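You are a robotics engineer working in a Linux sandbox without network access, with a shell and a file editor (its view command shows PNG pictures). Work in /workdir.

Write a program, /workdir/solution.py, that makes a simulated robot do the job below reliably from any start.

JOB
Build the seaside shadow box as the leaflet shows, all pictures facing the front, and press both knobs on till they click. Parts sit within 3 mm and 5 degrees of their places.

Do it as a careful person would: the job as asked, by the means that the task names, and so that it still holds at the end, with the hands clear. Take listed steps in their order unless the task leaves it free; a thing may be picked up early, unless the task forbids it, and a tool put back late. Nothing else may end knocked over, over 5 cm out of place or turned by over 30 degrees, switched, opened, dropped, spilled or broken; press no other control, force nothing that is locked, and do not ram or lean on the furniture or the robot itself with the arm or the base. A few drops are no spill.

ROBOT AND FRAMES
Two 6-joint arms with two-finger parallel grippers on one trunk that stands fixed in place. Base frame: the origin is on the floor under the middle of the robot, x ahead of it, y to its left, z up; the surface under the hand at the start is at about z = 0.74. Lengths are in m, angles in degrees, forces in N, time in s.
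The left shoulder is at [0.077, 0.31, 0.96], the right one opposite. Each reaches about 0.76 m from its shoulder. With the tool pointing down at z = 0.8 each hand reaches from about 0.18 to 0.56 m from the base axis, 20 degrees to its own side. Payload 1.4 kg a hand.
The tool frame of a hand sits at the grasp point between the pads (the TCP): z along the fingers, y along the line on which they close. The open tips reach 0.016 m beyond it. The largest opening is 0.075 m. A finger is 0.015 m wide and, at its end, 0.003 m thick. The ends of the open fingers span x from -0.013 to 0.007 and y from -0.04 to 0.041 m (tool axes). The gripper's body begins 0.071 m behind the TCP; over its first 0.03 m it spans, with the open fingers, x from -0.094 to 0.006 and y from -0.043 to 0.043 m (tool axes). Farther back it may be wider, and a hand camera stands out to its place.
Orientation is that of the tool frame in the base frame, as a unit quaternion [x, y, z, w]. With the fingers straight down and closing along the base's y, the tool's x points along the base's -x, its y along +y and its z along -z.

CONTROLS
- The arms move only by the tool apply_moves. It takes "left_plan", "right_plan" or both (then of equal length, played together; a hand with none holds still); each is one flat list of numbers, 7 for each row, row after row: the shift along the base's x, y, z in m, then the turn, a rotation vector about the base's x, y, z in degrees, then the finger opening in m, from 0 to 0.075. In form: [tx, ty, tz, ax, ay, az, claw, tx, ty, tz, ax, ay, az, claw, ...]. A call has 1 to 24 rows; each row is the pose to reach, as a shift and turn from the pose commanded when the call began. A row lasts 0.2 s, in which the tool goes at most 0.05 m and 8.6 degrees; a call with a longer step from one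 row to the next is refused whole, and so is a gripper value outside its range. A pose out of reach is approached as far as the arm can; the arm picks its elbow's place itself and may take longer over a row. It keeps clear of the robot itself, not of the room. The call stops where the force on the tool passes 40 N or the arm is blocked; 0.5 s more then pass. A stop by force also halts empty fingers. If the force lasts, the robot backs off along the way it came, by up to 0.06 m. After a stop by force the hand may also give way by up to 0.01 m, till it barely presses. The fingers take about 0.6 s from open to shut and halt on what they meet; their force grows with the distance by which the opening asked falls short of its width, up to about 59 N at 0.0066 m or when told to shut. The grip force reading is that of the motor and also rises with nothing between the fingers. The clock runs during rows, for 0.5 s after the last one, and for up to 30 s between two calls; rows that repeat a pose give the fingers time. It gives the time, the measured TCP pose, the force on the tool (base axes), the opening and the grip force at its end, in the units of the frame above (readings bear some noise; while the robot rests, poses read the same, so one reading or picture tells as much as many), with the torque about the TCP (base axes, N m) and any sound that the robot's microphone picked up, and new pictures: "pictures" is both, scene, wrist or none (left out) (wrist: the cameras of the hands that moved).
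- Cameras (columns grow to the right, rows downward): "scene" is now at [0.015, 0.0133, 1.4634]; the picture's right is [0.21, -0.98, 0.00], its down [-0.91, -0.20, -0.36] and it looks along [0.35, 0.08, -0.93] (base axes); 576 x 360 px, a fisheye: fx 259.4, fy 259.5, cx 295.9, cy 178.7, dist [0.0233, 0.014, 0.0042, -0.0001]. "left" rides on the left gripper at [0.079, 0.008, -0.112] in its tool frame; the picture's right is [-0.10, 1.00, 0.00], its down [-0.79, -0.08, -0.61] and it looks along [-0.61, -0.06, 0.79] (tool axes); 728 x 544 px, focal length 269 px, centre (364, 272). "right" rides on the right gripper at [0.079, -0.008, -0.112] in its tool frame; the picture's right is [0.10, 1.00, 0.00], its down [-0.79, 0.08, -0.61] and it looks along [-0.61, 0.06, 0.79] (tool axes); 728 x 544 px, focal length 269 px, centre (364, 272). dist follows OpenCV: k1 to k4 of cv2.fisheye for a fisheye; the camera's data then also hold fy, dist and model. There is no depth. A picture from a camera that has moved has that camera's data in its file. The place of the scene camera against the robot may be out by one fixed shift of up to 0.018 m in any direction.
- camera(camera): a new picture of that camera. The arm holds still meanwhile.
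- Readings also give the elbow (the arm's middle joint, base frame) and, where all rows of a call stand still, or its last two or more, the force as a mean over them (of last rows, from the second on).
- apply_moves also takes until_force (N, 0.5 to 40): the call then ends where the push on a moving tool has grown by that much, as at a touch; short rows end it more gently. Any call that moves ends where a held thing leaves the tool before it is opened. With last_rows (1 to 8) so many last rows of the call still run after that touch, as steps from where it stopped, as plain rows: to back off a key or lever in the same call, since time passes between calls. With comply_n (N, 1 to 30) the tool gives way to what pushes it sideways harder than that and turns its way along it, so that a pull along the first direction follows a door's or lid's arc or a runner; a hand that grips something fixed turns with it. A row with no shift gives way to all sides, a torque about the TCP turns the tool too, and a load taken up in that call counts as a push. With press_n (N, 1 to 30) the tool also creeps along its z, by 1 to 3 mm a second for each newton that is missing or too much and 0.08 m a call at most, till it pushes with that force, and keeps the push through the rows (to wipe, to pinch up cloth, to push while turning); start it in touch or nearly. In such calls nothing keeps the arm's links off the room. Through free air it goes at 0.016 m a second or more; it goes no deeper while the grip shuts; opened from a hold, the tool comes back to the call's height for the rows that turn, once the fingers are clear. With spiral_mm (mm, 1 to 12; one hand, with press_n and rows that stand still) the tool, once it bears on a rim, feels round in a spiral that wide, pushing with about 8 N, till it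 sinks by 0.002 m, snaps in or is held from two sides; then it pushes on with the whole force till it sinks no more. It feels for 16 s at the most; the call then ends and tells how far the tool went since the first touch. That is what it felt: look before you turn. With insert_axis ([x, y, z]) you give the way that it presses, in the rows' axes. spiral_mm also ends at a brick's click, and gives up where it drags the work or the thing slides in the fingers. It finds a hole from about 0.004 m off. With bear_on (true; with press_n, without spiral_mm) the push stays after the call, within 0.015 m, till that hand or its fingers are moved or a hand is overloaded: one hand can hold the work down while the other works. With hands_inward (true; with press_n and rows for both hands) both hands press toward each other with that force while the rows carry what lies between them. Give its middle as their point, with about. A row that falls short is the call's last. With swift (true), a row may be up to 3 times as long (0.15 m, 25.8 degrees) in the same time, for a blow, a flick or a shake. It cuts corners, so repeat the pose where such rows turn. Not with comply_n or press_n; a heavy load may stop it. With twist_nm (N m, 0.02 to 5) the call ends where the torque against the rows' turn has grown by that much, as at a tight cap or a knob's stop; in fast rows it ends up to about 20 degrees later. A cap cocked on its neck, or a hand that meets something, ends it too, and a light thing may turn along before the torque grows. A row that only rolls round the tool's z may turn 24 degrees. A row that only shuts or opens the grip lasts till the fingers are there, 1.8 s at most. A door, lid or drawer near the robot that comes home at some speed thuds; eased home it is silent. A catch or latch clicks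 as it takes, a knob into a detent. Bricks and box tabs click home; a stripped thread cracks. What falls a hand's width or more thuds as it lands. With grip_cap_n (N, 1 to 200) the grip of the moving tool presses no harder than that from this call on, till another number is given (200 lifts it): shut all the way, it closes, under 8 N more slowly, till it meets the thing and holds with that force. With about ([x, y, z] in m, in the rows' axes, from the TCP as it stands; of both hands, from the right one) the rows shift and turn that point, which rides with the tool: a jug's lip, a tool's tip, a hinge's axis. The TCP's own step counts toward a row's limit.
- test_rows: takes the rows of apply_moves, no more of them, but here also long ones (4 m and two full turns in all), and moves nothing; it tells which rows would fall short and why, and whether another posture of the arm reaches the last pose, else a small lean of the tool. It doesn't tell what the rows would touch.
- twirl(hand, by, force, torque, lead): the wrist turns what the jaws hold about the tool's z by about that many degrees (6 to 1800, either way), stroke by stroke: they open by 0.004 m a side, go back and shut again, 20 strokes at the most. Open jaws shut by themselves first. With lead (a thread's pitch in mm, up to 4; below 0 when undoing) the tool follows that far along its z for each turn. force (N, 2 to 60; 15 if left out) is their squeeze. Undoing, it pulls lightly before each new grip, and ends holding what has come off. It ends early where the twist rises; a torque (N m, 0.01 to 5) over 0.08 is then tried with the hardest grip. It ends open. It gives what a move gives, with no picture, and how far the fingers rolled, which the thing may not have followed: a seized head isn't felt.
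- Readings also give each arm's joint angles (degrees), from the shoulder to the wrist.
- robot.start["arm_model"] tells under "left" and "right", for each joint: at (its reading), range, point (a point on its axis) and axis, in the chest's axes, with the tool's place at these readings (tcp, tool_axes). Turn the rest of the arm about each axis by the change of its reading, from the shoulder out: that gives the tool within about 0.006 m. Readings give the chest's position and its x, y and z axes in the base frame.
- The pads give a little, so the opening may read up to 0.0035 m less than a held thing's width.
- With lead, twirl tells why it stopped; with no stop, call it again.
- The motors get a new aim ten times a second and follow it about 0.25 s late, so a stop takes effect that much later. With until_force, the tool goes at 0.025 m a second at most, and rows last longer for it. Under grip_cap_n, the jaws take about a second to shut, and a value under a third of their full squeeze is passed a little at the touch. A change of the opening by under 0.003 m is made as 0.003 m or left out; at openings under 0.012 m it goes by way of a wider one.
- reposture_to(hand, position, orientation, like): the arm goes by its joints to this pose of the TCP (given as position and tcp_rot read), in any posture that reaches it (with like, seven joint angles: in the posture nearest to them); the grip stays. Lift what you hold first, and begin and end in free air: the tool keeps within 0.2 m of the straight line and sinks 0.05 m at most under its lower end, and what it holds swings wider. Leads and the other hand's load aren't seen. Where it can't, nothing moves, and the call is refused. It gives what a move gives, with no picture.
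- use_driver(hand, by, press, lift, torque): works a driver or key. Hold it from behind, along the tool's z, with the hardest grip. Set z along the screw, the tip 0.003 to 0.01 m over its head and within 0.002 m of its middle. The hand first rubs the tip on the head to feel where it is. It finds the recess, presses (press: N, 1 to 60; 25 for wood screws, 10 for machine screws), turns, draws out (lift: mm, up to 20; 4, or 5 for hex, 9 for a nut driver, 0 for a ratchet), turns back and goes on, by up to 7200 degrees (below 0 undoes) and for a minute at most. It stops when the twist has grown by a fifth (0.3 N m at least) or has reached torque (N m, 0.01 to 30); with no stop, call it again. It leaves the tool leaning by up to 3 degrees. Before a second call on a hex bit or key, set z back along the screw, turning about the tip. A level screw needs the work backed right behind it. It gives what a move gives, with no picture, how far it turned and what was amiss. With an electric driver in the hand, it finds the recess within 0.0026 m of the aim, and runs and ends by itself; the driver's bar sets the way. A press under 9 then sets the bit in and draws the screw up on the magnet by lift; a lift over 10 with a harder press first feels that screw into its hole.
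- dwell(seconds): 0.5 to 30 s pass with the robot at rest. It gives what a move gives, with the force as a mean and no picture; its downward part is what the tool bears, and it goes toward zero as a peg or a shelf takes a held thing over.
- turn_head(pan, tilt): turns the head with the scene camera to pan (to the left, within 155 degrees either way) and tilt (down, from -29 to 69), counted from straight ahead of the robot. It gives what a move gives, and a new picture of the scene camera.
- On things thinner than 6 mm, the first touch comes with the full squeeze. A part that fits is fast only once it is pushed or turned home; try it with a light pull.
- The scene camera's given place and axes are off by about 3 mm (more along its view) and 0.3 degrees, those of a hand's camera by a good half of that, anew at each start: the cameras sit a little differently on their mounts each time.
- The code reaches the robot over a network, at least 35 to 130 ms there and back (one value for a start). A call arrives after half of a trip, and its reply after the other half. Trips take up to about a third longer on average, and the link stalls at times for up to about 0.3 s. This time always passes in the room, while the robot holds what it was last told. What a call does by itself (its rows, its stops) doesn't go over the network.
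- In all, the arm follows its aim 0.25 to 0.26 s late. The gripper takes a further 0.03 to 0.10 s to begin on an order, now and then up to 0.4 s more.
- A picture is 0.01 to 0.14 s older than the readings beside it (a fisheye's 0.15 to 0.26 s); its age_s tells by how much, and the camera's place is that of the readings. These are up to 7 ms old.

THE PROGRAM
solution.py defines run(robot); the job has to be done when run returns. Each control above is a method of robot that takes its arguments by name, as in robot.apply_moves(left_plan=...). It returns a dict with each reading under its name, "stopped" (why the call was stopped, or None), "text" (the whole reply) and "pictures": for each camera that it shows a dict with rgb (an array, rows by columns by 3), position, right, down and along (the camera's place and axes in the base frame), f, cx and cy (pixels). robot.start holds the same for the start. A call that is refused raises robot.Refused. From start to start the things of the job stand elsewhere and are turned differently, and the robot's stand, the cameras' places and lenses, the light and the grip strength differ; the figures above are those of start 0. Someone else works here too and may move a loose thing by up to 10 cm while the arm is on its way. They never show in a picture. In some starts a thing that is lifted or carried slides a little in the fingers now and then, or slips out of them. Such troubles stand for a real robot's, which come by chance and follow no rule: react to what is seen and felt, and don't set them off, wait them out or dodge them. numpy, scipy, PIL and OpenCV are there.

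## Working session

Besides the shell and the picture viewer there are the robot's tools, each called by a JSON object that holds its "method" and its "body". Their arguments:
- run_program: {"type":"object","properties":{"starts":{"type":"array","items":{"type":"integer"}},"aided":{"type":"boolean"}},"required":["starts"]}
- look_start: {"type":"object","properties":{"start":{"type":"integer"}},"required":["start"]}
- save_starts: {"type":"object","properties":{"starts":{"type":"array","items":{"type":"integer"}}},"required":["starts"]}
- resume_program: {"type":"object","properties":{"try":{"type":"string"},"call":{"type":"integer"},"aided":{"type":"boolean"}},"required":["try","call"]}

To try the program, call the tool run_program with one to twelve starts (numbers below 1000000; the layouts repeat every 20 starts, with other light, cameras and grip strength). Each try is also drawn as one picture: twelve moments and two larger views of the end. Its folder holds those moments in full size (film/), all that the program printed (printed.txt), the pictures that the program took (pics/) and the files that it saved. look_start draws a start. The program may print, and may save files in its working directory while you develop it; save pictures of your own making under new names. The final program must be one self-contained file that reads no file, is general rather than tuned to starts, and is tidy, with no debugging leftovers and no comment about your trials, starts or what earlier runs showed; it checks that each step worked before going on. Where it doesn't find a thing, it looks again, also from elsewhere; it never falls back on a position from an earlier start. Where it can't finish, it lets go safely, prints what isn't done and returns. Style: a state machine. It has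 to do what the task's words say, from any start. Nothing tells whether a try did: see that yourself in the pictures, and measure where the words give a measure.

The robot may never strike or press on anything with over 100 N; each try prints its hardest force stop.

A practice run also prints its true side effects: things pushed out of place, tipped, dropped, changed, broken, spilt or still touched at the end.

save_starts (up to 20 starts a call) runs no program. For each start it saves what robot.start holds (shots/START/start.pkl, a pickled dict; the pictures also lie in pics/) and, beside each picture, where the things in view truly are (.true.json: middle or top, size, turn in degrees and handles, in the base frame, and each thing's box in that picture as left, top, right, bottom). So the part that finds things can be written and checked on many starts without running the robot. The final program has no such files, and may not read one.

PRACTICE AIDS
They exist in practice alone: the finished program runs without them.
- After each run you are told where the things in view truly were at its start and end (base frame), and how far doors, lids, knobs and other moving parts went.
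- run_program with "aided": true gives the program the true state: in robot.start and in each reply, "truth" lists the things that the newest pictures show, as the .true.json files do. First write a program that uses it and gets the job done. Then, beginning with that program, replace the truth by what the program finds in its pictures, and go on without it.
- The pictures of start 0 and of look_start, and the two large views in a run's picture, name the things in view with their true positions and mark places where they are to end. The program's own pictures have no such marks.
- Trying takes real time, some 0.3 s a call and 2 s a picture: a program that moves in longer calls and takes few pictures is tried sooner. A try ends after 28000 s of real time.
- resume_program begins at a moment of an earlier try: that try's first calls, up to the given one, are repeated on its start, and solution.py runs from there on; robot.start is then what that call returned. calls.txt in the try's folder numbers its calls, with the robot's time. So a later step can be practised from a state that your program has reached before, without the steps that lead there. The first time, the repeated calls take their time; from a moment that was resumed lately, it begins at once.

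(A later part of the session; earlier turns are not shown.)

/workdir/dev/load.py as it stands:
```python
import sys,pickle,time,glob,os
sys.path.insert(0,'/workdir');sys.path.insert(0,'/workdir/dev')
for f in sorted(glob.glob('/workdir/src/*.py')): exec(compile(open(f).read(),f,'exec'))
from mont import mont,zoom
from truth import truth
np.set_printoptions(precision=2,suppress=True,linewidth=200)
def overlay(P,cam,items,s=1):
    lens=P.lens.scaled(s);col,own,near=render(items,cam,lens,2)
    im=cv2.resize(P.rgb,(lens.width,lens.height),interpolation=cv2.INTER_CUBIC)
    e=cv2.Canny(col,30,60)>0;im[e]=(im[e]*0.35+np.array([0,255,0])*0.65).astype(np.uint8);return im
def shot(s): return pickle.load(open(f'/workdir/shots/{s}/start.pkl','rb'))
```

```bash
cd /workdir && sed -n 203,240p runs/026_start37/log.txt | cut -c1-200; echo ...; sed -n 415,470p runs/026_start37/log.txt | cut -c1-200; echo ...; sed -n 490,560p runs/026_start37/log.txt | cut -c1-200
```

```text
 166  614 STATE recover boat 
 167  615   jaws 3.1 (-0.8 2.5 0.2)(-0.3 0.1 0.1) F(-1.1 1.8 -0.3) T(0.03 -0.04 0.03)
 168  617   jaws 33.8 (0.2 0.5 0.1)(-0.0 0.0 0.1) F(0.1 -1.0 0.5) T(-0.02 -0.03 0.02)
 168  617 STATE survey boat 
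 170  627   reach right (0.186 -0.480 0.990) (0.5 2.0 1.2)(-0.3 0.5 -0.6) q (-55 -3 106 78 90 -5) off (-0.4 -0.2 0.0 -1.4 -0.5 3.7) w33.8
 172  642   reach left (0.186 0.480 0.990) (3.1 -0.1 -0.5)(-0.1 -0.1 -0.0) q (-56 -3 105 78 89 -1) off (-0.2 0.4 -0.3 -0.1 0.8 0.4) w3.1
 173  645 STATE carry boat 
 175  660   reach left (0.325 -0.079 0.926) (0.4 -0.3 2.6)(0.1 -0.1 -0.0) q (56 42 58 73 76 -64) off (-0.2 0.4 -0.3 -0.1 0.8 0.4) w3.1
 176  662   look#44L box  500:0.86:0.91 d3.8 (1.3 0.6 0.2)(-0.1 0.0 0.1) err(6 1 -0) y-0.6 t0/0 
 178  674   reach right (0.416 -0.215 0.873) (1.6 1.9 -1.4)(-0.0 0.5 -0.3) q (5 46 70 80 63 -41) off (-0.4 -0.2 0.0 -1.5 -0.5 3.7) w33.8
 179  676   look#45R box  500:0.92:0.92 d2.9 (0.9 -2.6 0.5)(-0.2 -0.3 0.3) err(6 2 -0) y-0.6 t0/0 
 179  677     spot boat 0:0.00 d10.0 (0.0 0.0 0.0)(0.0 0.0 0.0) err(7 3 -0) y0.3 t0/0 => (-1.6 -2.2 120.9)(-0.2 -0.2 -0.2)
 180  683   reach right (0.436 -0.242 0.924) (1.3 0.1 0.1)(-0.2 -0.5 -0.1) q (1 28 84 69 60 -61) off (-0.5 -0.2 0.0 -1.7 -0.5 3.7) w33.8
 181  684   look#46R box  500:0.94:0.96 d1.8 (-0.7 4.6 -1.3)(0.6 0.1 -0.2) err(6 2 -0) y-0.6 t0/0 
 181  685     spot boat 0:0.00 d8.5 (0.0 0.0 0.0)(0.0 0.0 0.0) err(7 4 -0) y0.2 t0/0 => (-1.6 -2.3 120.9)(-0.2 -0.2 -0.2)
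 181  686   reach right (0.174 -0.121 0.963) NO WAY
 182  694   reach right (0.479 -0.229 1.023) (2.4 0.8 -2.1)(0.1 -0.7 -0.3) q (2 24 67 79 56 -95) off (-0.4 -0.2 -0.0 -1.4 -0.6 3.7) w33.8
 183  695   look#47R box  500:0.97:0.93 d2.1 (-0.2 1.2 -1.1)(0.3 0.0 0.2) err(6 2 -0) y-0.6 t0/0 
 183  695     spot boat 45:0.44 d6.2 (1.6 -0.0 0.1)(0.0 0.4 0.0) err(6 2 -0) y0.2 t0/0 => (0.0 -2.3 121.0)(-0.1 0.2 -0.2)
 183  695 STATE insert boat in hand (-1.0 -0.0 0.5)(0.0 0.3 -0.0) eyes 2
 184  697   settle 1 (0.0 2.5 -1.4)(0.1 -0.2 0.2) -> (0.4 -1.1 2.8)(-0.1 -0.2 0.1)
 185  703   glide (0.1 1.9 -2.4)(0.0 0.1 0.1) w3.1 F(0.1 0.2 0.1) T(0.02 -0.01 0.02)
 186  705   settle 1 (0.1 1.9 -3.4)(0.0 0.1 0.1) -> (0.1 0.1 -0.9)(-0.3 0.0 0.1)
 187  706   look#48R box  500:0.97:0.92 d0.3 (0.0 0.0 0.0)(-0.0 -0.0 -0.0) err(6 2 -0) y-0.6 t0/0 
 187  706     spot boat 51:0.84 d1.4 (0.9 -0.4 0.3)(0.0 -0.4 -0.0) err(8 -0 -1) y0.4 t1/1 => (0.8 -0.5 14.8)(0.4 -0.4 -0.1)
 188  708   look#49L box  500:0.89:0.81 d2.0 (-0.3 -0.3 0.8)(-0.0 0.1 0.3) err(7 2 -0) y-0.6 t0/0 
 188  708     spot boat 87:0.64 d1.7 (0.4 -0.1 0.0)(-0.3 -1.6 -0.1) err(7 1 -0) y-0.1 t2/1 => (1.7 -2.6 15.0)(0.0 -2.2 -0.5)
 191  712   settle 3 (-1.7 2.6 -2.4)(-0.0 2.2 0.5) -> (0.4 0.3 0.2)(-0.9 0.3 -0.1)
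 192  714    down (1.1 0.2 7.2)(0.9 -0.3 0.2) F(-1.3 2.3 0.8) T(-0.02 -0.01 0.03)
 193  720    push (2, 0.6) (1.1 0.2 0.9)(-0.1 -0.1 -0.3) F(-1.0 1.4 0.2) T(-0.07 -0.02 0.01)
 194  722    down (1.5 1.3 0.5)(0.0 0.0 -0.4) F(0.0 -0.1 4.0) T(-0.04 0.07 -0.03)
 195  725    push (3, 0.0) (1.5 1.1 0.3)(0.0 -0.1 -0.2) F(1.9 -2.7 6.3) T(0.00 0.02 0.03)
 196  728    relax (2.3 1.3 1.0)(0.0 -0.1 -0.3) F(0.1 -0.6 0.4) T(-0.01 0.00 -0.02)
 196  728   lowered (0, 0) h1.0
 197  729   look#50R box  500:0.96:0.90 d1.0 (-0.1 0.4 0.0)(-0.0 -0.0 -0.0) err(7 2 -0) y-0.6 t0/0 
 197  730     spot boat 34:0.55 d0.9 (-0.4 -0.1 0.4)(-0.0 -0.0 0.0) err(7 -0 0) y0.2 t0/2 => (2.1 0.8 1.4)(0.0 -0.2 -0.2)
 198  732   look#51L box  500:0.85:0.78 d1.7 (1.3 -1.0 0.5)(-0.0 0.0 -0.1) err(6 1 0) y-0.5 t0/0 
 198  732     spot boat 60:0.71 d1.2 (0.1 0.1 -0.1)(0.0 -0.5 -0.1) err(6 1 -0) y0.2 t1/2 => (1.4 -0.3 1.2)(-0.0 -0.9 -0.3)
...
 331 1144   lowered (0, 0) h2.7
 332 1145   look#91R box  500:0.97:0.97 d1.3 (-0.0 0.1 0.0)(-0.0 -0.0 -0.0) err(6 1 0) y-0.5 t0/0 
 332 1146     spot big wheel 395:1.00 d1.1 (-0.6 0.2 -0.0)(0.2 0.4 -0.0) err(6 1 -1) y0.5 t0/0 => (0.5 -0.0 2.6)(-0.3 0.3 -0.0)
 333 1148   look#92L box  500:0.80:0.79 d1.4 (0.1 -0.4 0.2)(-0.0 -0.0 -0.0) err(6 1 1) y-0.5 t0/0 
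 333 1148     spot big wheel 150:0.93 d0.7 (0.1 -0.0 -0.0)(-0.0 0.0 0.1) err(7 2 -1) y0.6 t0/0 => (-0.5 0.3 2.4)(-0.3 0.4 0.0)
 334 1150    down (0.3 0.2 -0.6)(-0.6 0.4 0.0) F(-3.9 2.8 0.4) T(0.01 -0.02 0.01)
 335 1152    relax (-0.2 1.1 4.2)(-0.6 0.4 0.1) F(-0.5 1.4 0.1) T(0.04 0.03 0.01)
 335 1152   lowered (0, 0) h4.2
 336 1153   look#93R box  500:0.96:0.97 d1.3 (-0.0 -0.3 0.0)(-0.0 -0.0 0.0) err(6 2 1) y-0.5 t0/0 
 336 1153     spot big wheel 417:0.99 d1.0 (0.0 -0.4 -0.6)(-0.1 -0.2 0.0) err(8 1 -1) y0.7 t1/1 => (-0.1 1.1 3.6)(-0.8 0.2 0.1)
 337 1155   look#94L box  500:0.79:0.74 d1.1 (-0.7 0.3 0.0)(0.0 -0.0 0.1) err(6 2 1) y-0.4 t0/0 BAD:panel board 272:0.18
 337 1155     spot big wheel 149:0.92 d0.7 (0.0 0.0 -0.0)(0.0 0.1 0.1) err(7 2 -1) y0.7 t1/1 => (-0.7 0.2 3.5)(-0.7 0.4 0.1)
 338 1157    down (0.7 0.4 1.1)(-0.8 0.2 -0.1) F(-0.5 0.5 1.1) T(0.03 0.01 -0.01)
 339 1159    down (0.2 0.1 -0.8)(-1.1 0.4 -0.3) F(-2.2 2.9 0.2) T(0.06 0.02 0.00)
 340 1161    relax (0.5 -0.2 0.2)(-1.1 0.4 -0.3) F(-2.3 1.4 -0.6) T(-0.05 0.00 -0.03)
 340 1161   lowered (0, 1.2) h0.2
 341 1162   look#95R box  500:0.97:0.97 d1.3 (0.2 -0.0 0.0)(-0.0 0.0 -0.0) err(6 2 1) y-0.5 t0/0 
 341 1162     spot big wheel 382:0.98 d1.0 (0.1 0.0 0.1)(0.0 -0.0 -0.0) err(7 1 -1) y0.3 t1/1 => (0.3 -0.2 0.4)(-1.1 0.4 -0.2)
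 342 1164   look#96L box  500:0.79:0.72 d1.1 (0.1 -0.3 0.1)(-0.0 -0.0 0.0) err(6 2 1) y-0.5 t0/0 BAD:panel board 271:0.14
 342 1164     spot big wheel 154:0.92 d0.7 (0.0 0.1 -0.0)(0.1 0.1 0.1) err(7 2 -1) y0.4 t1/1 => (-0.6 -0.1 0.1)(-1.1 0.6 -0.2)
 342 1164 STATE release big wheel 
 342 1164   settle 0 (0.0 0.0 0.0)(-1.1 0.6 0.2) -> (0.0 0.0 0.0)(-1.1 0.6 0.2)
 343 1167   jaws 6.2 (0.7 -0.9 0.1)(0.2 0.3 -0.1) F(0.3 -0.2 -0.2) T(-0.01 -0.02 0.03)
 344 1169   jaws 28.1 (0.1 0.3 0.0)(-0.1 -0.1 0.0) F(-0.4 0.5 -0.2) T(-0.03 -0.02 0.00)
 345 1171   glide (1.5 4.0 -0.2)(0.8 -0.3 0.2) w28.1 F(-2.0 2.2 -0.2) T(0.01 0.02 -0.05)
 345 1171 STATE inspect big wheel 
 346 1172   look#97R box  500:0.95:0.97 d1.3 (0.0 0.1 -0.0)(0.0 -0.0 -0.0) err(6 2 1) y-0.5 t0/0 
 346 1173     spot big wheel 500:0.98 d1.7 (0.2 -0.1 -0.2)(-2.0 -0.1 -0.2) err(6 1 -0) y0.3 t2/2 => (0.1 -0.1 -0.2)(-2.0 -0.1 -0.2)
 347 1174   look#98L box  500:0.77:0.84 d1.7 (-0.1 0.3 -0.2)(-0.0 -0.1 -0.0) err(6 2 1) y-0.5 t0/0 
 347 1174     spot big wheel 236:0.97 d0.7 (0.1 0.0 0.1)(0.1 0.1 0.0) err(6 1 -0) y0.4 t2/2 => (0.2 -0.1 -0.1)(-1.8 -0.0 -0.1)
 347 1174 STATE review left side panel 
 347 1174   reach right (0.186 -0.480 0.990) NO WAY
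 347 1175   reach right (0.186 -0.480 0.990) NO WAY
 347 1175 TROUBLE there is no clear way back for the hands
 347 1175 STATE recover left side panel 
 348 1177   jaws 28.1 (1.0 -0.4 -0.2)(0.1 0.1 -0.0) F(-1.4 1.8 -0.6) T(-0.02 0.02 -0.02)
 349 1178   jaws 33.8 (0.1 -0.8 0.7)(0.1 0.1 0.1) F(-0.2 -1.1 0.3) T(0.01 0.02 0.02)
 349 1178 STATE survey left side panel 
 351 1186   reach left (0.186 0.480 0.990) (-1.4 -0.9 -4.0)(-0.5 0.0 0.1) q (-56 -2 104 79 90 -1) off (-0.0 0.3 -0.2 -0.0 0.6 0.4) w28.1
 353 1193   reach right (0.186 -0.480 0.990) (-2.0 -1.3 -0.9)(-0.6 0.5 0.6) q (-55 -2 104 79 90 -3) off (-0.3 -0.0 -0.2 -0.9 -0.5 3.4) w33.8
 354 1196 STATE pick left side panel x0 lean-15 yaw180
 356 1204   reach left (0.518 0.137 0.868) (-0.9 3.0 0.1)(-0.1 0.2 -0.0) q (20 49 59 68 75 -76) off (0.0 0.3 -0.2 -0.0 0.6 0.4) w28.1
 357 1205   look#100L cutout board  500:0.86:0.84 d4.5 (1.2 -1.6 -0.3)(-0.1 0.4 -0.2) err(7 2 -1) y0.2 t0/0 
 359 1207   settle 2 (1.7 3.2 -0.9)(-0.1 0.6 -0.2) -> (0.4 2.3 0.8)(0.3 0.1 -0.0)
 360 1209   glide (-0.7 -0.9 0.3)(0.2 -0.1 -0.1) w28.1 F(0.2 0.0 0.4) T(0.02 0.01 0.02)
 361 1210   look#101L cutout board  500:0.86:0.79 d1.6 (-0.0 -0.3 0.0)(-0.1 0.1 0.0) err(7 2 -1) y0.2 t0/0 
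 363 1212   settle 2 (-0.1 0.7 -1.9)(0.4 0.2 0.0) -> (0.7 0.5 0.9)(0.9 -0.2 -0.1)
 364 1214   jaws 3.1 (-0.4 1.1 -1.7)(-0.5 -0.2 0.2) F(3.0 -0.9 -0.3) T(0.02 0.01 0.00)
 365 1219   glide (-0.6 0.3 0.1)(-0.0 -0.0 0.2) w3.1 F(0.4 0.8 -2.0) T(-0.01 -0.01 -0.02)
 365 1219 STATE carry left side panel 
 367 1228   reach left (0.395 0.016 0.967) (0.1 0.8 -0.6)(0.3 -0.2 0.3) q (41 33 64 69 92 10) off (-0.1 0.3 -0.2 -0.2 0.6 0.4) w3.1
 368 1229   look#102L box  500:0.90:0.98 d3.1 (0.3 1.9 0.7)(0.0 0.0 0.1) err(6 1 1) y-0.5 t0/0 
 370 1245   reach right (0.276 -0.085 0.918) (5.2 0.9 -1.2)(-1.1 -0.3 0.4) q (56 -4 126 40 97 -65) off (-0.4 -0.0 -0.2 -0.9 -0.5 3.4) w33.8
 371 1247   look#103R box  500:0.92:0.92 d3.5 (-1.4 -1.3 -0.0)(-0.0 0.2 0.3) err(6 1 0) y-0.5 t0/0 
 371 1247     spot left side panel 500:0.94 d6.9 (1.6 0.3 -5.1)(0.3 -1.5 0.1) err(7 1 -0) y0.1 t1/1 => (-1.1 -1.5 124.7)(-0.2 -1.3 -0.4)
 371 1247 STATE insert left side panel in hand (0.9 -0.0 5.8)(-0.3 -1.5 -0.0) eyes 2
...
 387 1282 STATE release left side panel 
 388 1284   jaws 28.1 (-0.1 0.0 0.0)(-0.0 -0.0 -0.1) F(-0.9 0.9 -0.5) T(-0.01 -0.03 -0.02)
 389 1286   glide (-0.1 -0.4 0.8)(-0.1 -0.2 -0.0) w28.1 F(-0.1 0.3 -1.3) T(-0.02 -0.01 -0.03)
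 389 1286 STATE inspect left side panel 
 390 1288   look#106R box  500:0.90:0.85 d1.7 (0.0 0.2 0.1)(0.0 0.0 0.0) err(6 0 0) y-0.5 t0/0 
 390 1288     spot left side panel 500:0.99 d1.7 (0.1 0.3 0.7)(1.1 -0.0 -0.3) err(6 0 1) y-0.8 t1/0 => (0.1 0.2 0.9)(1.1 -0.0 -0.3)
 391 1289   look#107L box  500:0.94:0.96 d2.4 (1.1 0.0 0.9)(-0.1 -0.1 -0.0) err(6 0 0) y-0.5 t0/0 
 391 1289     spot left side panel 329:0.83 d0.9 (-0.1 0.4 -0.8)(-0.6 0.0 0.2) err(6 1 0) y-0.6 t0/0 => (0.0 0.6 0.1)(0.5 0.0 -0.1)
 391 1289 STATE straighten right side panel 
 391 1289 STATE pick big wheel x0 lean15 yaw-0
 391 1291   reach left (0.393 -0.076 0.871) NO WAY
 393 1301   reach right (0.186 -0.480 0.990) (-1.9 -0.9 4.3)(-0.1 -0.1 0.0) q (-54 -2 105 78 90 -3) off (-0.4 -0.0 -0.2 -0.8 -0.4 3.5) w33.8
 395 1307   reach left (0.393 -0.076 0.871) (-0.2 0.8 -0.4)(0.2 -0.1 0.4) q (39 53 56 70 74 99) off (-0.0 0.2 -0.2 -0.1 0.6 0.4) w28.1
 396 1309   look#108L box  500:0.82:0.79 d2.8 (-0.5 1.1 0.0)(-0.0 -0.4 0.2) err(7 0 0) y-0.5 t0/0 BAD:big wheel 245:0.33
 396 1309   settle 0 (0.0 -0.5 -0.3)(0.3 0.3 0.5) -> (0.0 -0.5 -0.3)(0.3 0.3 0.5)
 397 1311   glide (1.0 2.0 -0.7)(0.3 -0.1 0.1) w28.1 F(0.0 0.1 0.4) T(0.08 -0.01 -0.05)
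 398 1312   look#109L box  500:0.88:0.75 d1.3 (0.2 0.1 0.0)(0.0 -0.0 -0.0) err(7 0 0) y-0.5 t0/0 BAD:big wheel 270:0.24
 401 1315   settle 3 (-0.0 1.7 -2.5)(0.3 0.0 0.1) -> (1.1 0.4 0.4)(-0.2 0.1 0.1)
 402 1317   jaws 2.9 (-0.3 -0.0 -0.1)(-0.0 0.0 -0.0) F(1.1 -1.0 0.3) T(0.02 -0.05 0.03)
 402 1317 STATE insert big wheel in hand (-0.6 0.0 -0.6)(0.0 0.1 -0.0) eyes 1
 403 1319    relax (0.5 -0.2 0.0)(-2.2 -0.0 -0.4) F(-1.4 1.4 0.0) T(0.01 -0.04 -0.02)
 403 1319   lowered (0, 0) h0.0
 404 1321   look#110L box  500:0.83:0.81 d2.5 (0.8 -0.4 0.4)(-0.0 -0.1 -0.1) err(6 0 1) y-0.6 t0/0 
 404 1321     spot big wheel 115:0.93 d1.7 (-0.1 0.0 0.0)(0.0 0.2 -0.1) err(7 1 -0) y0.1 t2/2 => (-0.9 0.1 -0.1)(-2.2 0.2 -0.4)
 404 1321 STATE release big wheel 
 405 1324    down (-0.3 1.0 0.2)(0.3 -0.4 0.1) F(3.9 -1.5 -0.9) T(0.03 -0.04 0.01)
 405 1324   settle 1 (0.0 0.0 0.0)(-2.2 0.2 0.4) -> (0.7 0.9 -0.4)(0.3 -0.4 -0.1)
 406 1326   jaws 6.0 (-0.1 1.2 0.2)(-0.3 -0.1 -0.2) F(1.5 -1.3 -0.3) T(-0.01 0.02 0.01)
 407 1327   jaws 27.8 (-0.4 0.1 0.6)(-0.0 0.0 -0.0) F(2.6 -2.2 -0.1) T(-0.02 0.02 0.04)
 408 1329   glide (-0.1 -0.9 2.4)(-0.3 -0.0 0.0) w27.8 F(0.8 -0.2 -0.9) T(-0.03 -0.01 0.01)
 408 1329 STATE inspect big wheel 
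 409 1330   look#111L box  500:0.82:0.84 d2.3 (-0.2 0.7 0.2)(0.1 -0.0 0.1) err(7 0 1) y-0.6 t0/0 
 409 1330     spot big wheel 241:0.02 d2.4 (0.0 0.0 0.0)(0.0 0.0 0.0) err(10 -1 -0) y-0.6 t0/5 => (0.0 0.0 0.0)(0.0 0.0 0.0)
 410 1332   look#112L box  500:0.81:0.84 d0.3 (0.0 0.0 0.0)(0.0 -0.0 -0.0) err(7 -0 1) y-0.6 t0/0 
 410 1332     spot big wheel 289:0.19 d5.8 (0.0 0.0 0.0)(0.0 0.0 0.0) err(10 -1 -0) y-0.6 t0/5 => (0.0 0.0 0.0)(0.0 0.0 0.0)
 410 1332 TROUBLE the big wheel is not seen in its place
 410 1332 STATE recover big wheel 
 411 1333   jaws 27.8 (1.0 -0.5 -0.0)(-0.1 0.1 0.0) F(-0.2 -0.2 -0.9) T(0.03 0.00 0.00)
 412 1334   glide (0.1 -0.6 1.8)(-0.1 0.0 0.0) w27.8 F(0.0 0.7 -1.7) T(-0.02 -0.06 0.03)
 413 1336   jaws 33.8 (-0.5 -0.1 -0.5)(-0.1 -0.1 0.1) F(-0.1 0.4 -0.7) T(-0.03 0.00 0.02)
 413 1336 STATE survey big wheel 
 415 1344   reach left (0.186 0.480 0.990) (0.1 1.7 -3.3)(0.2 0.2 -0.1) q (-56 -3 104 78 89 -1) off (0.0 0.2 -0.2 -0.0 0.7 0.3) w27.8
 416 1347 STATE pick big wheel x0 lean0 yaw-0
 418 1355   reach left (0.384 -0.075 0.870) (-1.0 0.9 -1.7)(0.2 -0.0 -0.1) q (45 46 65 64 90 105) off (0.0 0.2 -0.2 -0.0 0.7 0.3) w27.8
 419 1356   look#114L box  500:0.76:0.82 d4.0 (1.3 0.7 -0.3)(-0.1 -0.3 -0.1) err(7 1 1) y-0.7 t0/0 
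 419 1356   settle 0 (-2.6 0.6 -0.3)(-0.0 0.5 0.2) -> (-2.6 0.6 -0.3)(-0.0 0.5 0.2)
 420 1359   glide (-0.2 0.8 0.4)(-0.1 0.2 0.0) w27.8 F(1.2 -0.4 1.3) T(0.06 -0.02 -0.02)
 421 1360   look#115L box  500:0.75:0.77 d1.9 (0.5 -0.2 0.4)(-0.0 -0.1 -0.0) err(7 1 1) y-0.7 t0/0 BAD:panel board 307:0.32
 422 1361   settle 1 (-1.9 1.0 -0.6)(-0.3 0.3 0.1) -> (-0.4 0.5 0.6)(-0.5 -0.1 0.1)
 423 1363   jaws 3.1 (0.6 -0.6 -0.1)(0.0 0.4 -0.1) F(-1.8 1.9 0.4) T(0.03 -0.03 -0.04)
 423 1363 STATE insert big wheel in hand (-0.3 0.0 -0.5)(0.0 -0.5 0.0) eyes 1
 424 1365    relax (0.0 1.2 0.8)(4.6 -0.1 0.4) F(1.1 -0.2 0.1) T(0.03 -0.01 -0.06)
 424 1365   lowered (0, 0) h0.8
 425 1367   look#116L box  500:0.77:0.75 d2.9 (-1.4 0.8 0.1)(0.0 0.0 0.1) err(8 1 1) y-0.5 t0/0 BAD:panel board 314:0.21
 425 1367     spot big wheel 139:1.00 d1.6 (0.6 0.3 -0.1)(0.3 -0.4 -0.1) err(8 2 1) y-0.4 t5/5 => (0.8 0.6 0.8)(4.9 -0.5 0.1)
 425 1367 STATE release big wheel 
 426 1370    down (1.0 -0.5 1.0)(0.2 -0.1 -0.1) F(0.3 -0.5 -0.2) T(-0.02 -0.02 -0.01)
 426 1370   settle 1 (0.0 0.0 0.0)(4.9 -0.5 -0.1) -> (0.1 -1.2 -0.2)(0.2 -0.1 0.1)
 427 1371   jaws 6.2 (-0.3 0.5 0.0)(-0.2 0.3 -0.1) F(-2.6 2.4 0.1) T(0.01 0.00 0.00)
 428 1373   jaws 28.1 (-0.2 1.5 -0.3)(-0.3 -0.0 0.0) F(-2.8 3.0 -0.2) T(-0.01 -0.01 0.01)
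 429 1375   glide (-0.2 -0.2 3.5)(-0.2 -0.2 0.0) w28.1 F(-0.1 -0.6 -1.5) T(-0.01 -0.05 0.01)
 429 1375 STATE inspect big wheel 
 430 1376   look#117L box  500:0.78:0.76 d2.7 (-0.8 -0.4 0.5)(0.0 0.0 -0.0) err(8 2 1) y-0.6 t0/0 BAD:panel board 393:0.36
 430 1376     spot big wheel 210:0.90 d2.4 (-0.0 -0.1 -0.9)(0.9 -0.2 0.0) err(9 2 -0) y-0.6 t1/1 => (-0.0 -0.1 -0.5)(0.9 -0.2 0.0)
 430 1376 STATE pick right side panel x0 lean-30 yaw-0
 432 1384   reach left (0.530 0.257 0.867) (0.6 0.9 0.9)(0.1 -0.5 -0.2) q (11 49 61 73 118 95) off (0.1 0.2 -0.2 -0.0 0.8 0.3) w28.1
 433 1385   look#118L cutout board  500:0.93:0.89 d4.5 (-3.8 -2.8 1.0)(-0.5 0.4 0.0) err(8 3 -1) y-0.1 t0/0 
 434 1386   settle 1 (2.5 3.2 1.1)(0.6 -0.8 -0.1) -> (1.4 2.0 0.9)(0.5 -0.4 -0.3)
 435 1388   glide (-0.2 -1.4 0.7)(-0.5 0.2 0.3) w28.1 F(-1.7 -0.1 0.3) T(0.00 -0.01 0.01)
 436 1389   look#119L cutout board  500:0.95:0.84 d1.8 (-0.1 -0.3 -0.7)(-0.0 0.1 -0.0) err(8 3 -1) y-0.1 t0/0 
 437 1390   settle 1 (-1.6 -0.8 -1.9)(-0.4 0.1 0.3) -> (0.4 0.2 0.6)(-0.3 -0.3 0.1)
```

```bash
cd /workdir && python3 dev/lk.py 026_start37 34,37 0,0,728,544; sed -n 540,600p runs/026_start36/log.txt | cut -c1-200
```

```text
34 [np.float64(1.8769997487811938), {'count': 0, 'share': 0.0, 'seen': False, 'clear': False, 'missing': False}]
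37 [np.float64(1.8374417730963497), {'count': 0, 'share': 0.0, 'seen': False, 'clear': False, 'missing': False}]
 434 1312   look#110R box  500:0.84:0.93 d3.1 (-0.6 -0.9 0.2)(-0.2 0.2 0.0) err(0 3 0) y-0.1 t0/0 
 434 1312     spot pane 0:0.00 d1.3 (0.0 0.0 0.0)(0.0 0.0 0.0) err(1 4 1) y-0.3 t1/0 => (0.2 -0.3 0.5)(-0.4 -0.4 -0.2)
 434 1312 STATE review top frame 
 436 1320   reach left (0.186 0.480 0.990) (-0.9 -0.2 0.6)(0.1 -0.4 -0.5) q (-54 -3 105 78 91 2) off (0.0 0.2 0.0 -0.6 -1.2 -0.9) w27.9
 437 1325   reach right (0.390 -0.015 0.916) (0.1 0.1 -0.4)(-0.0 0.3 0.4) q (47 37 72 73 94 -96) off (0.1 0.1 0.1 -2.7 1.2 -1.8) w28.2
 438 1327   look#111R box  500:0.76:0.76 d2.4 (-0.2 0.6 -0.1)(0.1 0.2 0.2) err(0 3 0) y-0.1 t0/0 BAD:sky 458:0.24
 438 1328     lean surf (-0.0 0.0 -0.0)(-0.8 0.0 0.1) err(0 4 -0) y0.0 t1/0
 438 1328     lean beach huts (-0.0 -0.0 0.0)(-0.1 0.0 0.0) err(1 4 -0) y-0.1 t0/0
 438 1328     lean boat (0.0 -0.0 -0.0)(-0.3 0.0 0.0) err(-0 4 0) y-0.1 t0/0
 438 1329     lean wave (-0.0 -0.0 -0.0)(-0.4 -0.0 -0.1) err(0 3 0) y-0.3 t0/0
 438 1329     lean pier (0.1 0.0 0.0)(0.2 0.0 -0.1) err(0 4 -0) y-0.2 t0/0
 438 1329     lean lighthouse (0.1 0.0 0.0)(0.3 0.0 -0.0) err(0 4 -0) y-0.2 t0/0
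 438 1329     lean big wheel (0.0 0.0 0.0)(-0.1 0.0 -0.0) err(0 4 -0) y-0.2 t0/0
 438 1329 STATE pick top frame x0 lean-15 yaw-0
 442 1349   reach right (0.355 -0.326 0.815) (-0.2 -0.8 -1.1)(0.1 -0.1 -0.1) q (-6 19 121 42 104 89) off (0.1 0.1 0.1 -2.6 1.3 -1.8) w38.4
 443 1350   look#112R panel board  500:0.99:0.99 d4.5 (1.7 -1.7 -0.8)(-0.3 -0.1 -0.2) err(-0 2 -1) y0.3 t0/0 
 443 1350     spot top frame 500:0.85 d1.1 (-1.0 -0.7 -0.0)(0.0 -0.1 -0.1) err(-0 2 -0) y0.2 t0/0 => 
 443 1350   settle 0 (2.3 -2.0 -1.6)(-0.2 -0.2 -0.4) -> (2.3 -2.0 -1.6)(-0.2 -0.2 -0.4)
 444 1352   glide (-0.7 -0.1 -0.2)(-0.0 -0.1 0.0) w38.4 F(0.7 0.5 0.8) T(0.03 -0.03 0.02)
 445 1354   look#113R panel board  500:0.99:0.99 d1.9 (0.1 -0.2 -0.3)(0.0 -0.1 0.0) err(-0 2 -1) y0.3 t0/0 
 445 1354     spot top frame 500:0.86 d1.2 (-0.1 0.1 -0.0)(0.0 -0.0 -0.0) err(-1 2 -0) y0.2 t0/0 => 
 447 1356   settle 2 (0.0 -1.1 -2.2)(0.0 -0.3 0.0) -> (-0.4 -0.2 -0.2)(0.4 -0.3 -0.1)
 448 1357   jaws 13.2 (0.2 0.2 -0.5)(-0.2 0.0 0.0) F(0.3 0.2 -0.3) T(-0.04 -0.03 0.01)
 449 1359   glide (0.1 -0.8 0.5)(0.0 0.0 0.0) w13.2 F(-0.6 0.5 -2.0) T(-0.02 -0.04 0.00)
 449 1359 STATE carry top frame 
 450 1363    TEXT ['stopped in row 4 (right hand): the held thing left the tool; the commanded pose is now the measured one']
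 451 1365   wait
 451 1365 TROUBLE the right arm was stopped: stopped in row 4 (right hand): the held thing left the tool; the commanded pose is now the measured one
 451 1365 STATE recover top frame 
 452 1366   jaws 27.9 (-1.1 0.3 -1.0)(0.0 -0.3 -0.1) F(-0.0 0.0 -0.3) T(0.01 0.02 -0.02)
 453 1368   jaws 0.0 (0.0 0.0 0.0)(-0.0 -0.0 -0.0) F(0.0 0.3 -0.1) T(0.00 -0.01 0.03)
 454 1369   jaws 12.0 (0.2 -0.0 -0.1)(-0.0 0.0 0.0) F(-0.2 0.1 0.1) T(-0.02 0.04 0.00)
 454 1369 STATE survey top frame 
 456 1374   reach right (0.186 -0.480 0.990) (0.7 0.9 0.7)(0.4 0.6 0.1) q (-54 -0 103 79 89 3) off (0.1 0.1 0.1 -2.8 1.1 -1.8) w12.0
 457 1378   seek top frame True (0.355 -0.329 0.755) -93 err(-2 2 -1) y0.1 t0/0
 457 1378 STATE pick top frame x0 lean-15 yaw180
 459 1385   reach right (0.355 -0.326 0.814) (-1.3 0.5 1.7)(0.4 -0.2 0.1) q (-6 20 121 41 104 89) off (0.1 0.1 0.1 -2.8 1.1 -1.8) w38.1
 460 1386   look#115R panel board  500:1.00:1.00 d4.9 (-0.7 -0.3 -0.7)(-0.1 -0.1 0.2) err(-1 1 -1) y0.2 t0/0 
 460 1386     spot top frame 500:0.83 d3.8 (0.1 0.6 1.2)(-0.3 0.4 0.1) err(-1 2 -0) y0.2 t0/0 => (313.0 -28.8 -88.0)(-0.2 -0.0 -0.8)
 460 1386   settle 0 (-1.4 -0.0 2.6)(0.1 -0.0 0.4) -> (-1.4 -0.0 2.6)(0.1 -0.0 0.4)
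 461 1389   glide (-0.1 1.4 1.1)(0.2 0.0 -0.0) w38.1 F(-0.1 -0.7 0.8) T(0.02 0.03 -0.01)
 462 1389   look#116R panel board  500:0.99:0.99 d1.9 (-0.2 -0.3 -0.0)(0.0 -0.1 0.0) err(-1 1 -1) y0.2 t0/0 
 462 1390     spot top frame 500:0.87 d1.4 (0.0 -0.1 0.0)(-0.0 0.0 -0.0) err(-1 2 -0) y0.1 t0/0 => (313.0 -28.9 -87.9)(-0.2 0.0 -0.8)
 462 1390   settle 0 (-0.1 0.1 -1.0)(0.2 -0.0 0.1) -> (-0.1 0.1 -1.0)(0.2 -0.0 0.1)
 463 1392   jaws 13.2 (-0.1 -0.9 0.7)(-0.1 -0.1 -0.2) F(-0.4 -0.4 1.8) T(0.05 -0.01 0.00)
 464 1395   glide (-0.1 -0.1 2.0)(0.5 0.0 0.1) w13.2 F(-0.8 0.3 -1.7) T(0.07 -0.03 -0.02)
 464 1395 STATE carry top frame 
 467 1414   reach right (0.396 -0.020 0.906) (0.1 -1.6 -0.1)(-0.1 0.3 -0.1) q (38 36 73 63 77 -47) off (0.1 0.1 0.1 -2.8 1.1 -1.7) w13.2
 468 1415   look#117R box  500:0.64:0.83 d4.1 (-1.9 -0.8 0.4)(-0.2 0.4 0.0) err(-0 3 0) y-0.1 t0/0 
 469 1417   look#118R box  500:0.64:0.82 d0.4 (0.0 0.0 0.0)(0.0 -0.0 -0.0) err(-0 3 0) y-0.1 t0/0 
 469 1417     spot top frame 500:0.77 d7.6 (0.8 0.0 -2.9)(0.2 -0.4 -0.1) err(-0 4 -1) y-0.2 t0/0 => (-0.4 0.9 30.2)(-0.1 -0.3 -0.1)
 469 1417 STATE insert top frame in hand (0.5 0.0 3.2)(-0.2 -0.4 0.1) eyes 1
 469 1417   settle 0 (0.4 -1.0 -0.7)(0.1 0.3 0.1) -> (0.4 -1.0 -0.7)(0.1 0.3 0.1)
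 470 1420   glide (0.7 -1.1 0.3)(0.2 -0.1 0.2) w13.2 F(-0.8 0.2 0.3) T(0.00 0.04 -0.03)
 470 1420   settle 0 (0.7 -1.0 -0.6)(0.2 -0.1 0.2) -> (0.7 -1.0 -0.6)(0.2 -0.1 0.2)
 471 1421   look#119R box  500:0.66:0.84 d0.9 (0.2 0.3 0.1)(-0.0 -0.0 -0.0) err(-0 3 0) y-0.2 t0/0 
 471 1422     spot top frame 500:0.79 d0.8 (-0.0 -0.0 -0.1)(-0.0 0.1 -0.0) err(0 4 -1) y-0.3 t0/0 => (-0.8 0.6 20.8)(-0.4 -0.0 -0.1)
 472 1423   settle 1 (0.8 -0.7 -1.3)(0.4 0.0 0.1) -> (-0.5 -0.3 1.8)(0.4 0.2 0.2)
 473 1425    down (0.3 -0.2 14.7)(-0.5 0.1 0.1) F(-0.1 -1.2 1.1) T(-0.01 0.04 0.01)
 474 1433    push (2, 0.6) (-0.6 1.8 7.6)(0.3 0.3 -0.0) F(0.8 0.2 -0.6) T(-0.01 -0.01 -0.01)
 475 1434    down (-0.1 0.2 4.2)(0.0 0.5 -0.0) F(-1.0 -0.1 -0.2) T(0.03 0.02 -0.02)
```

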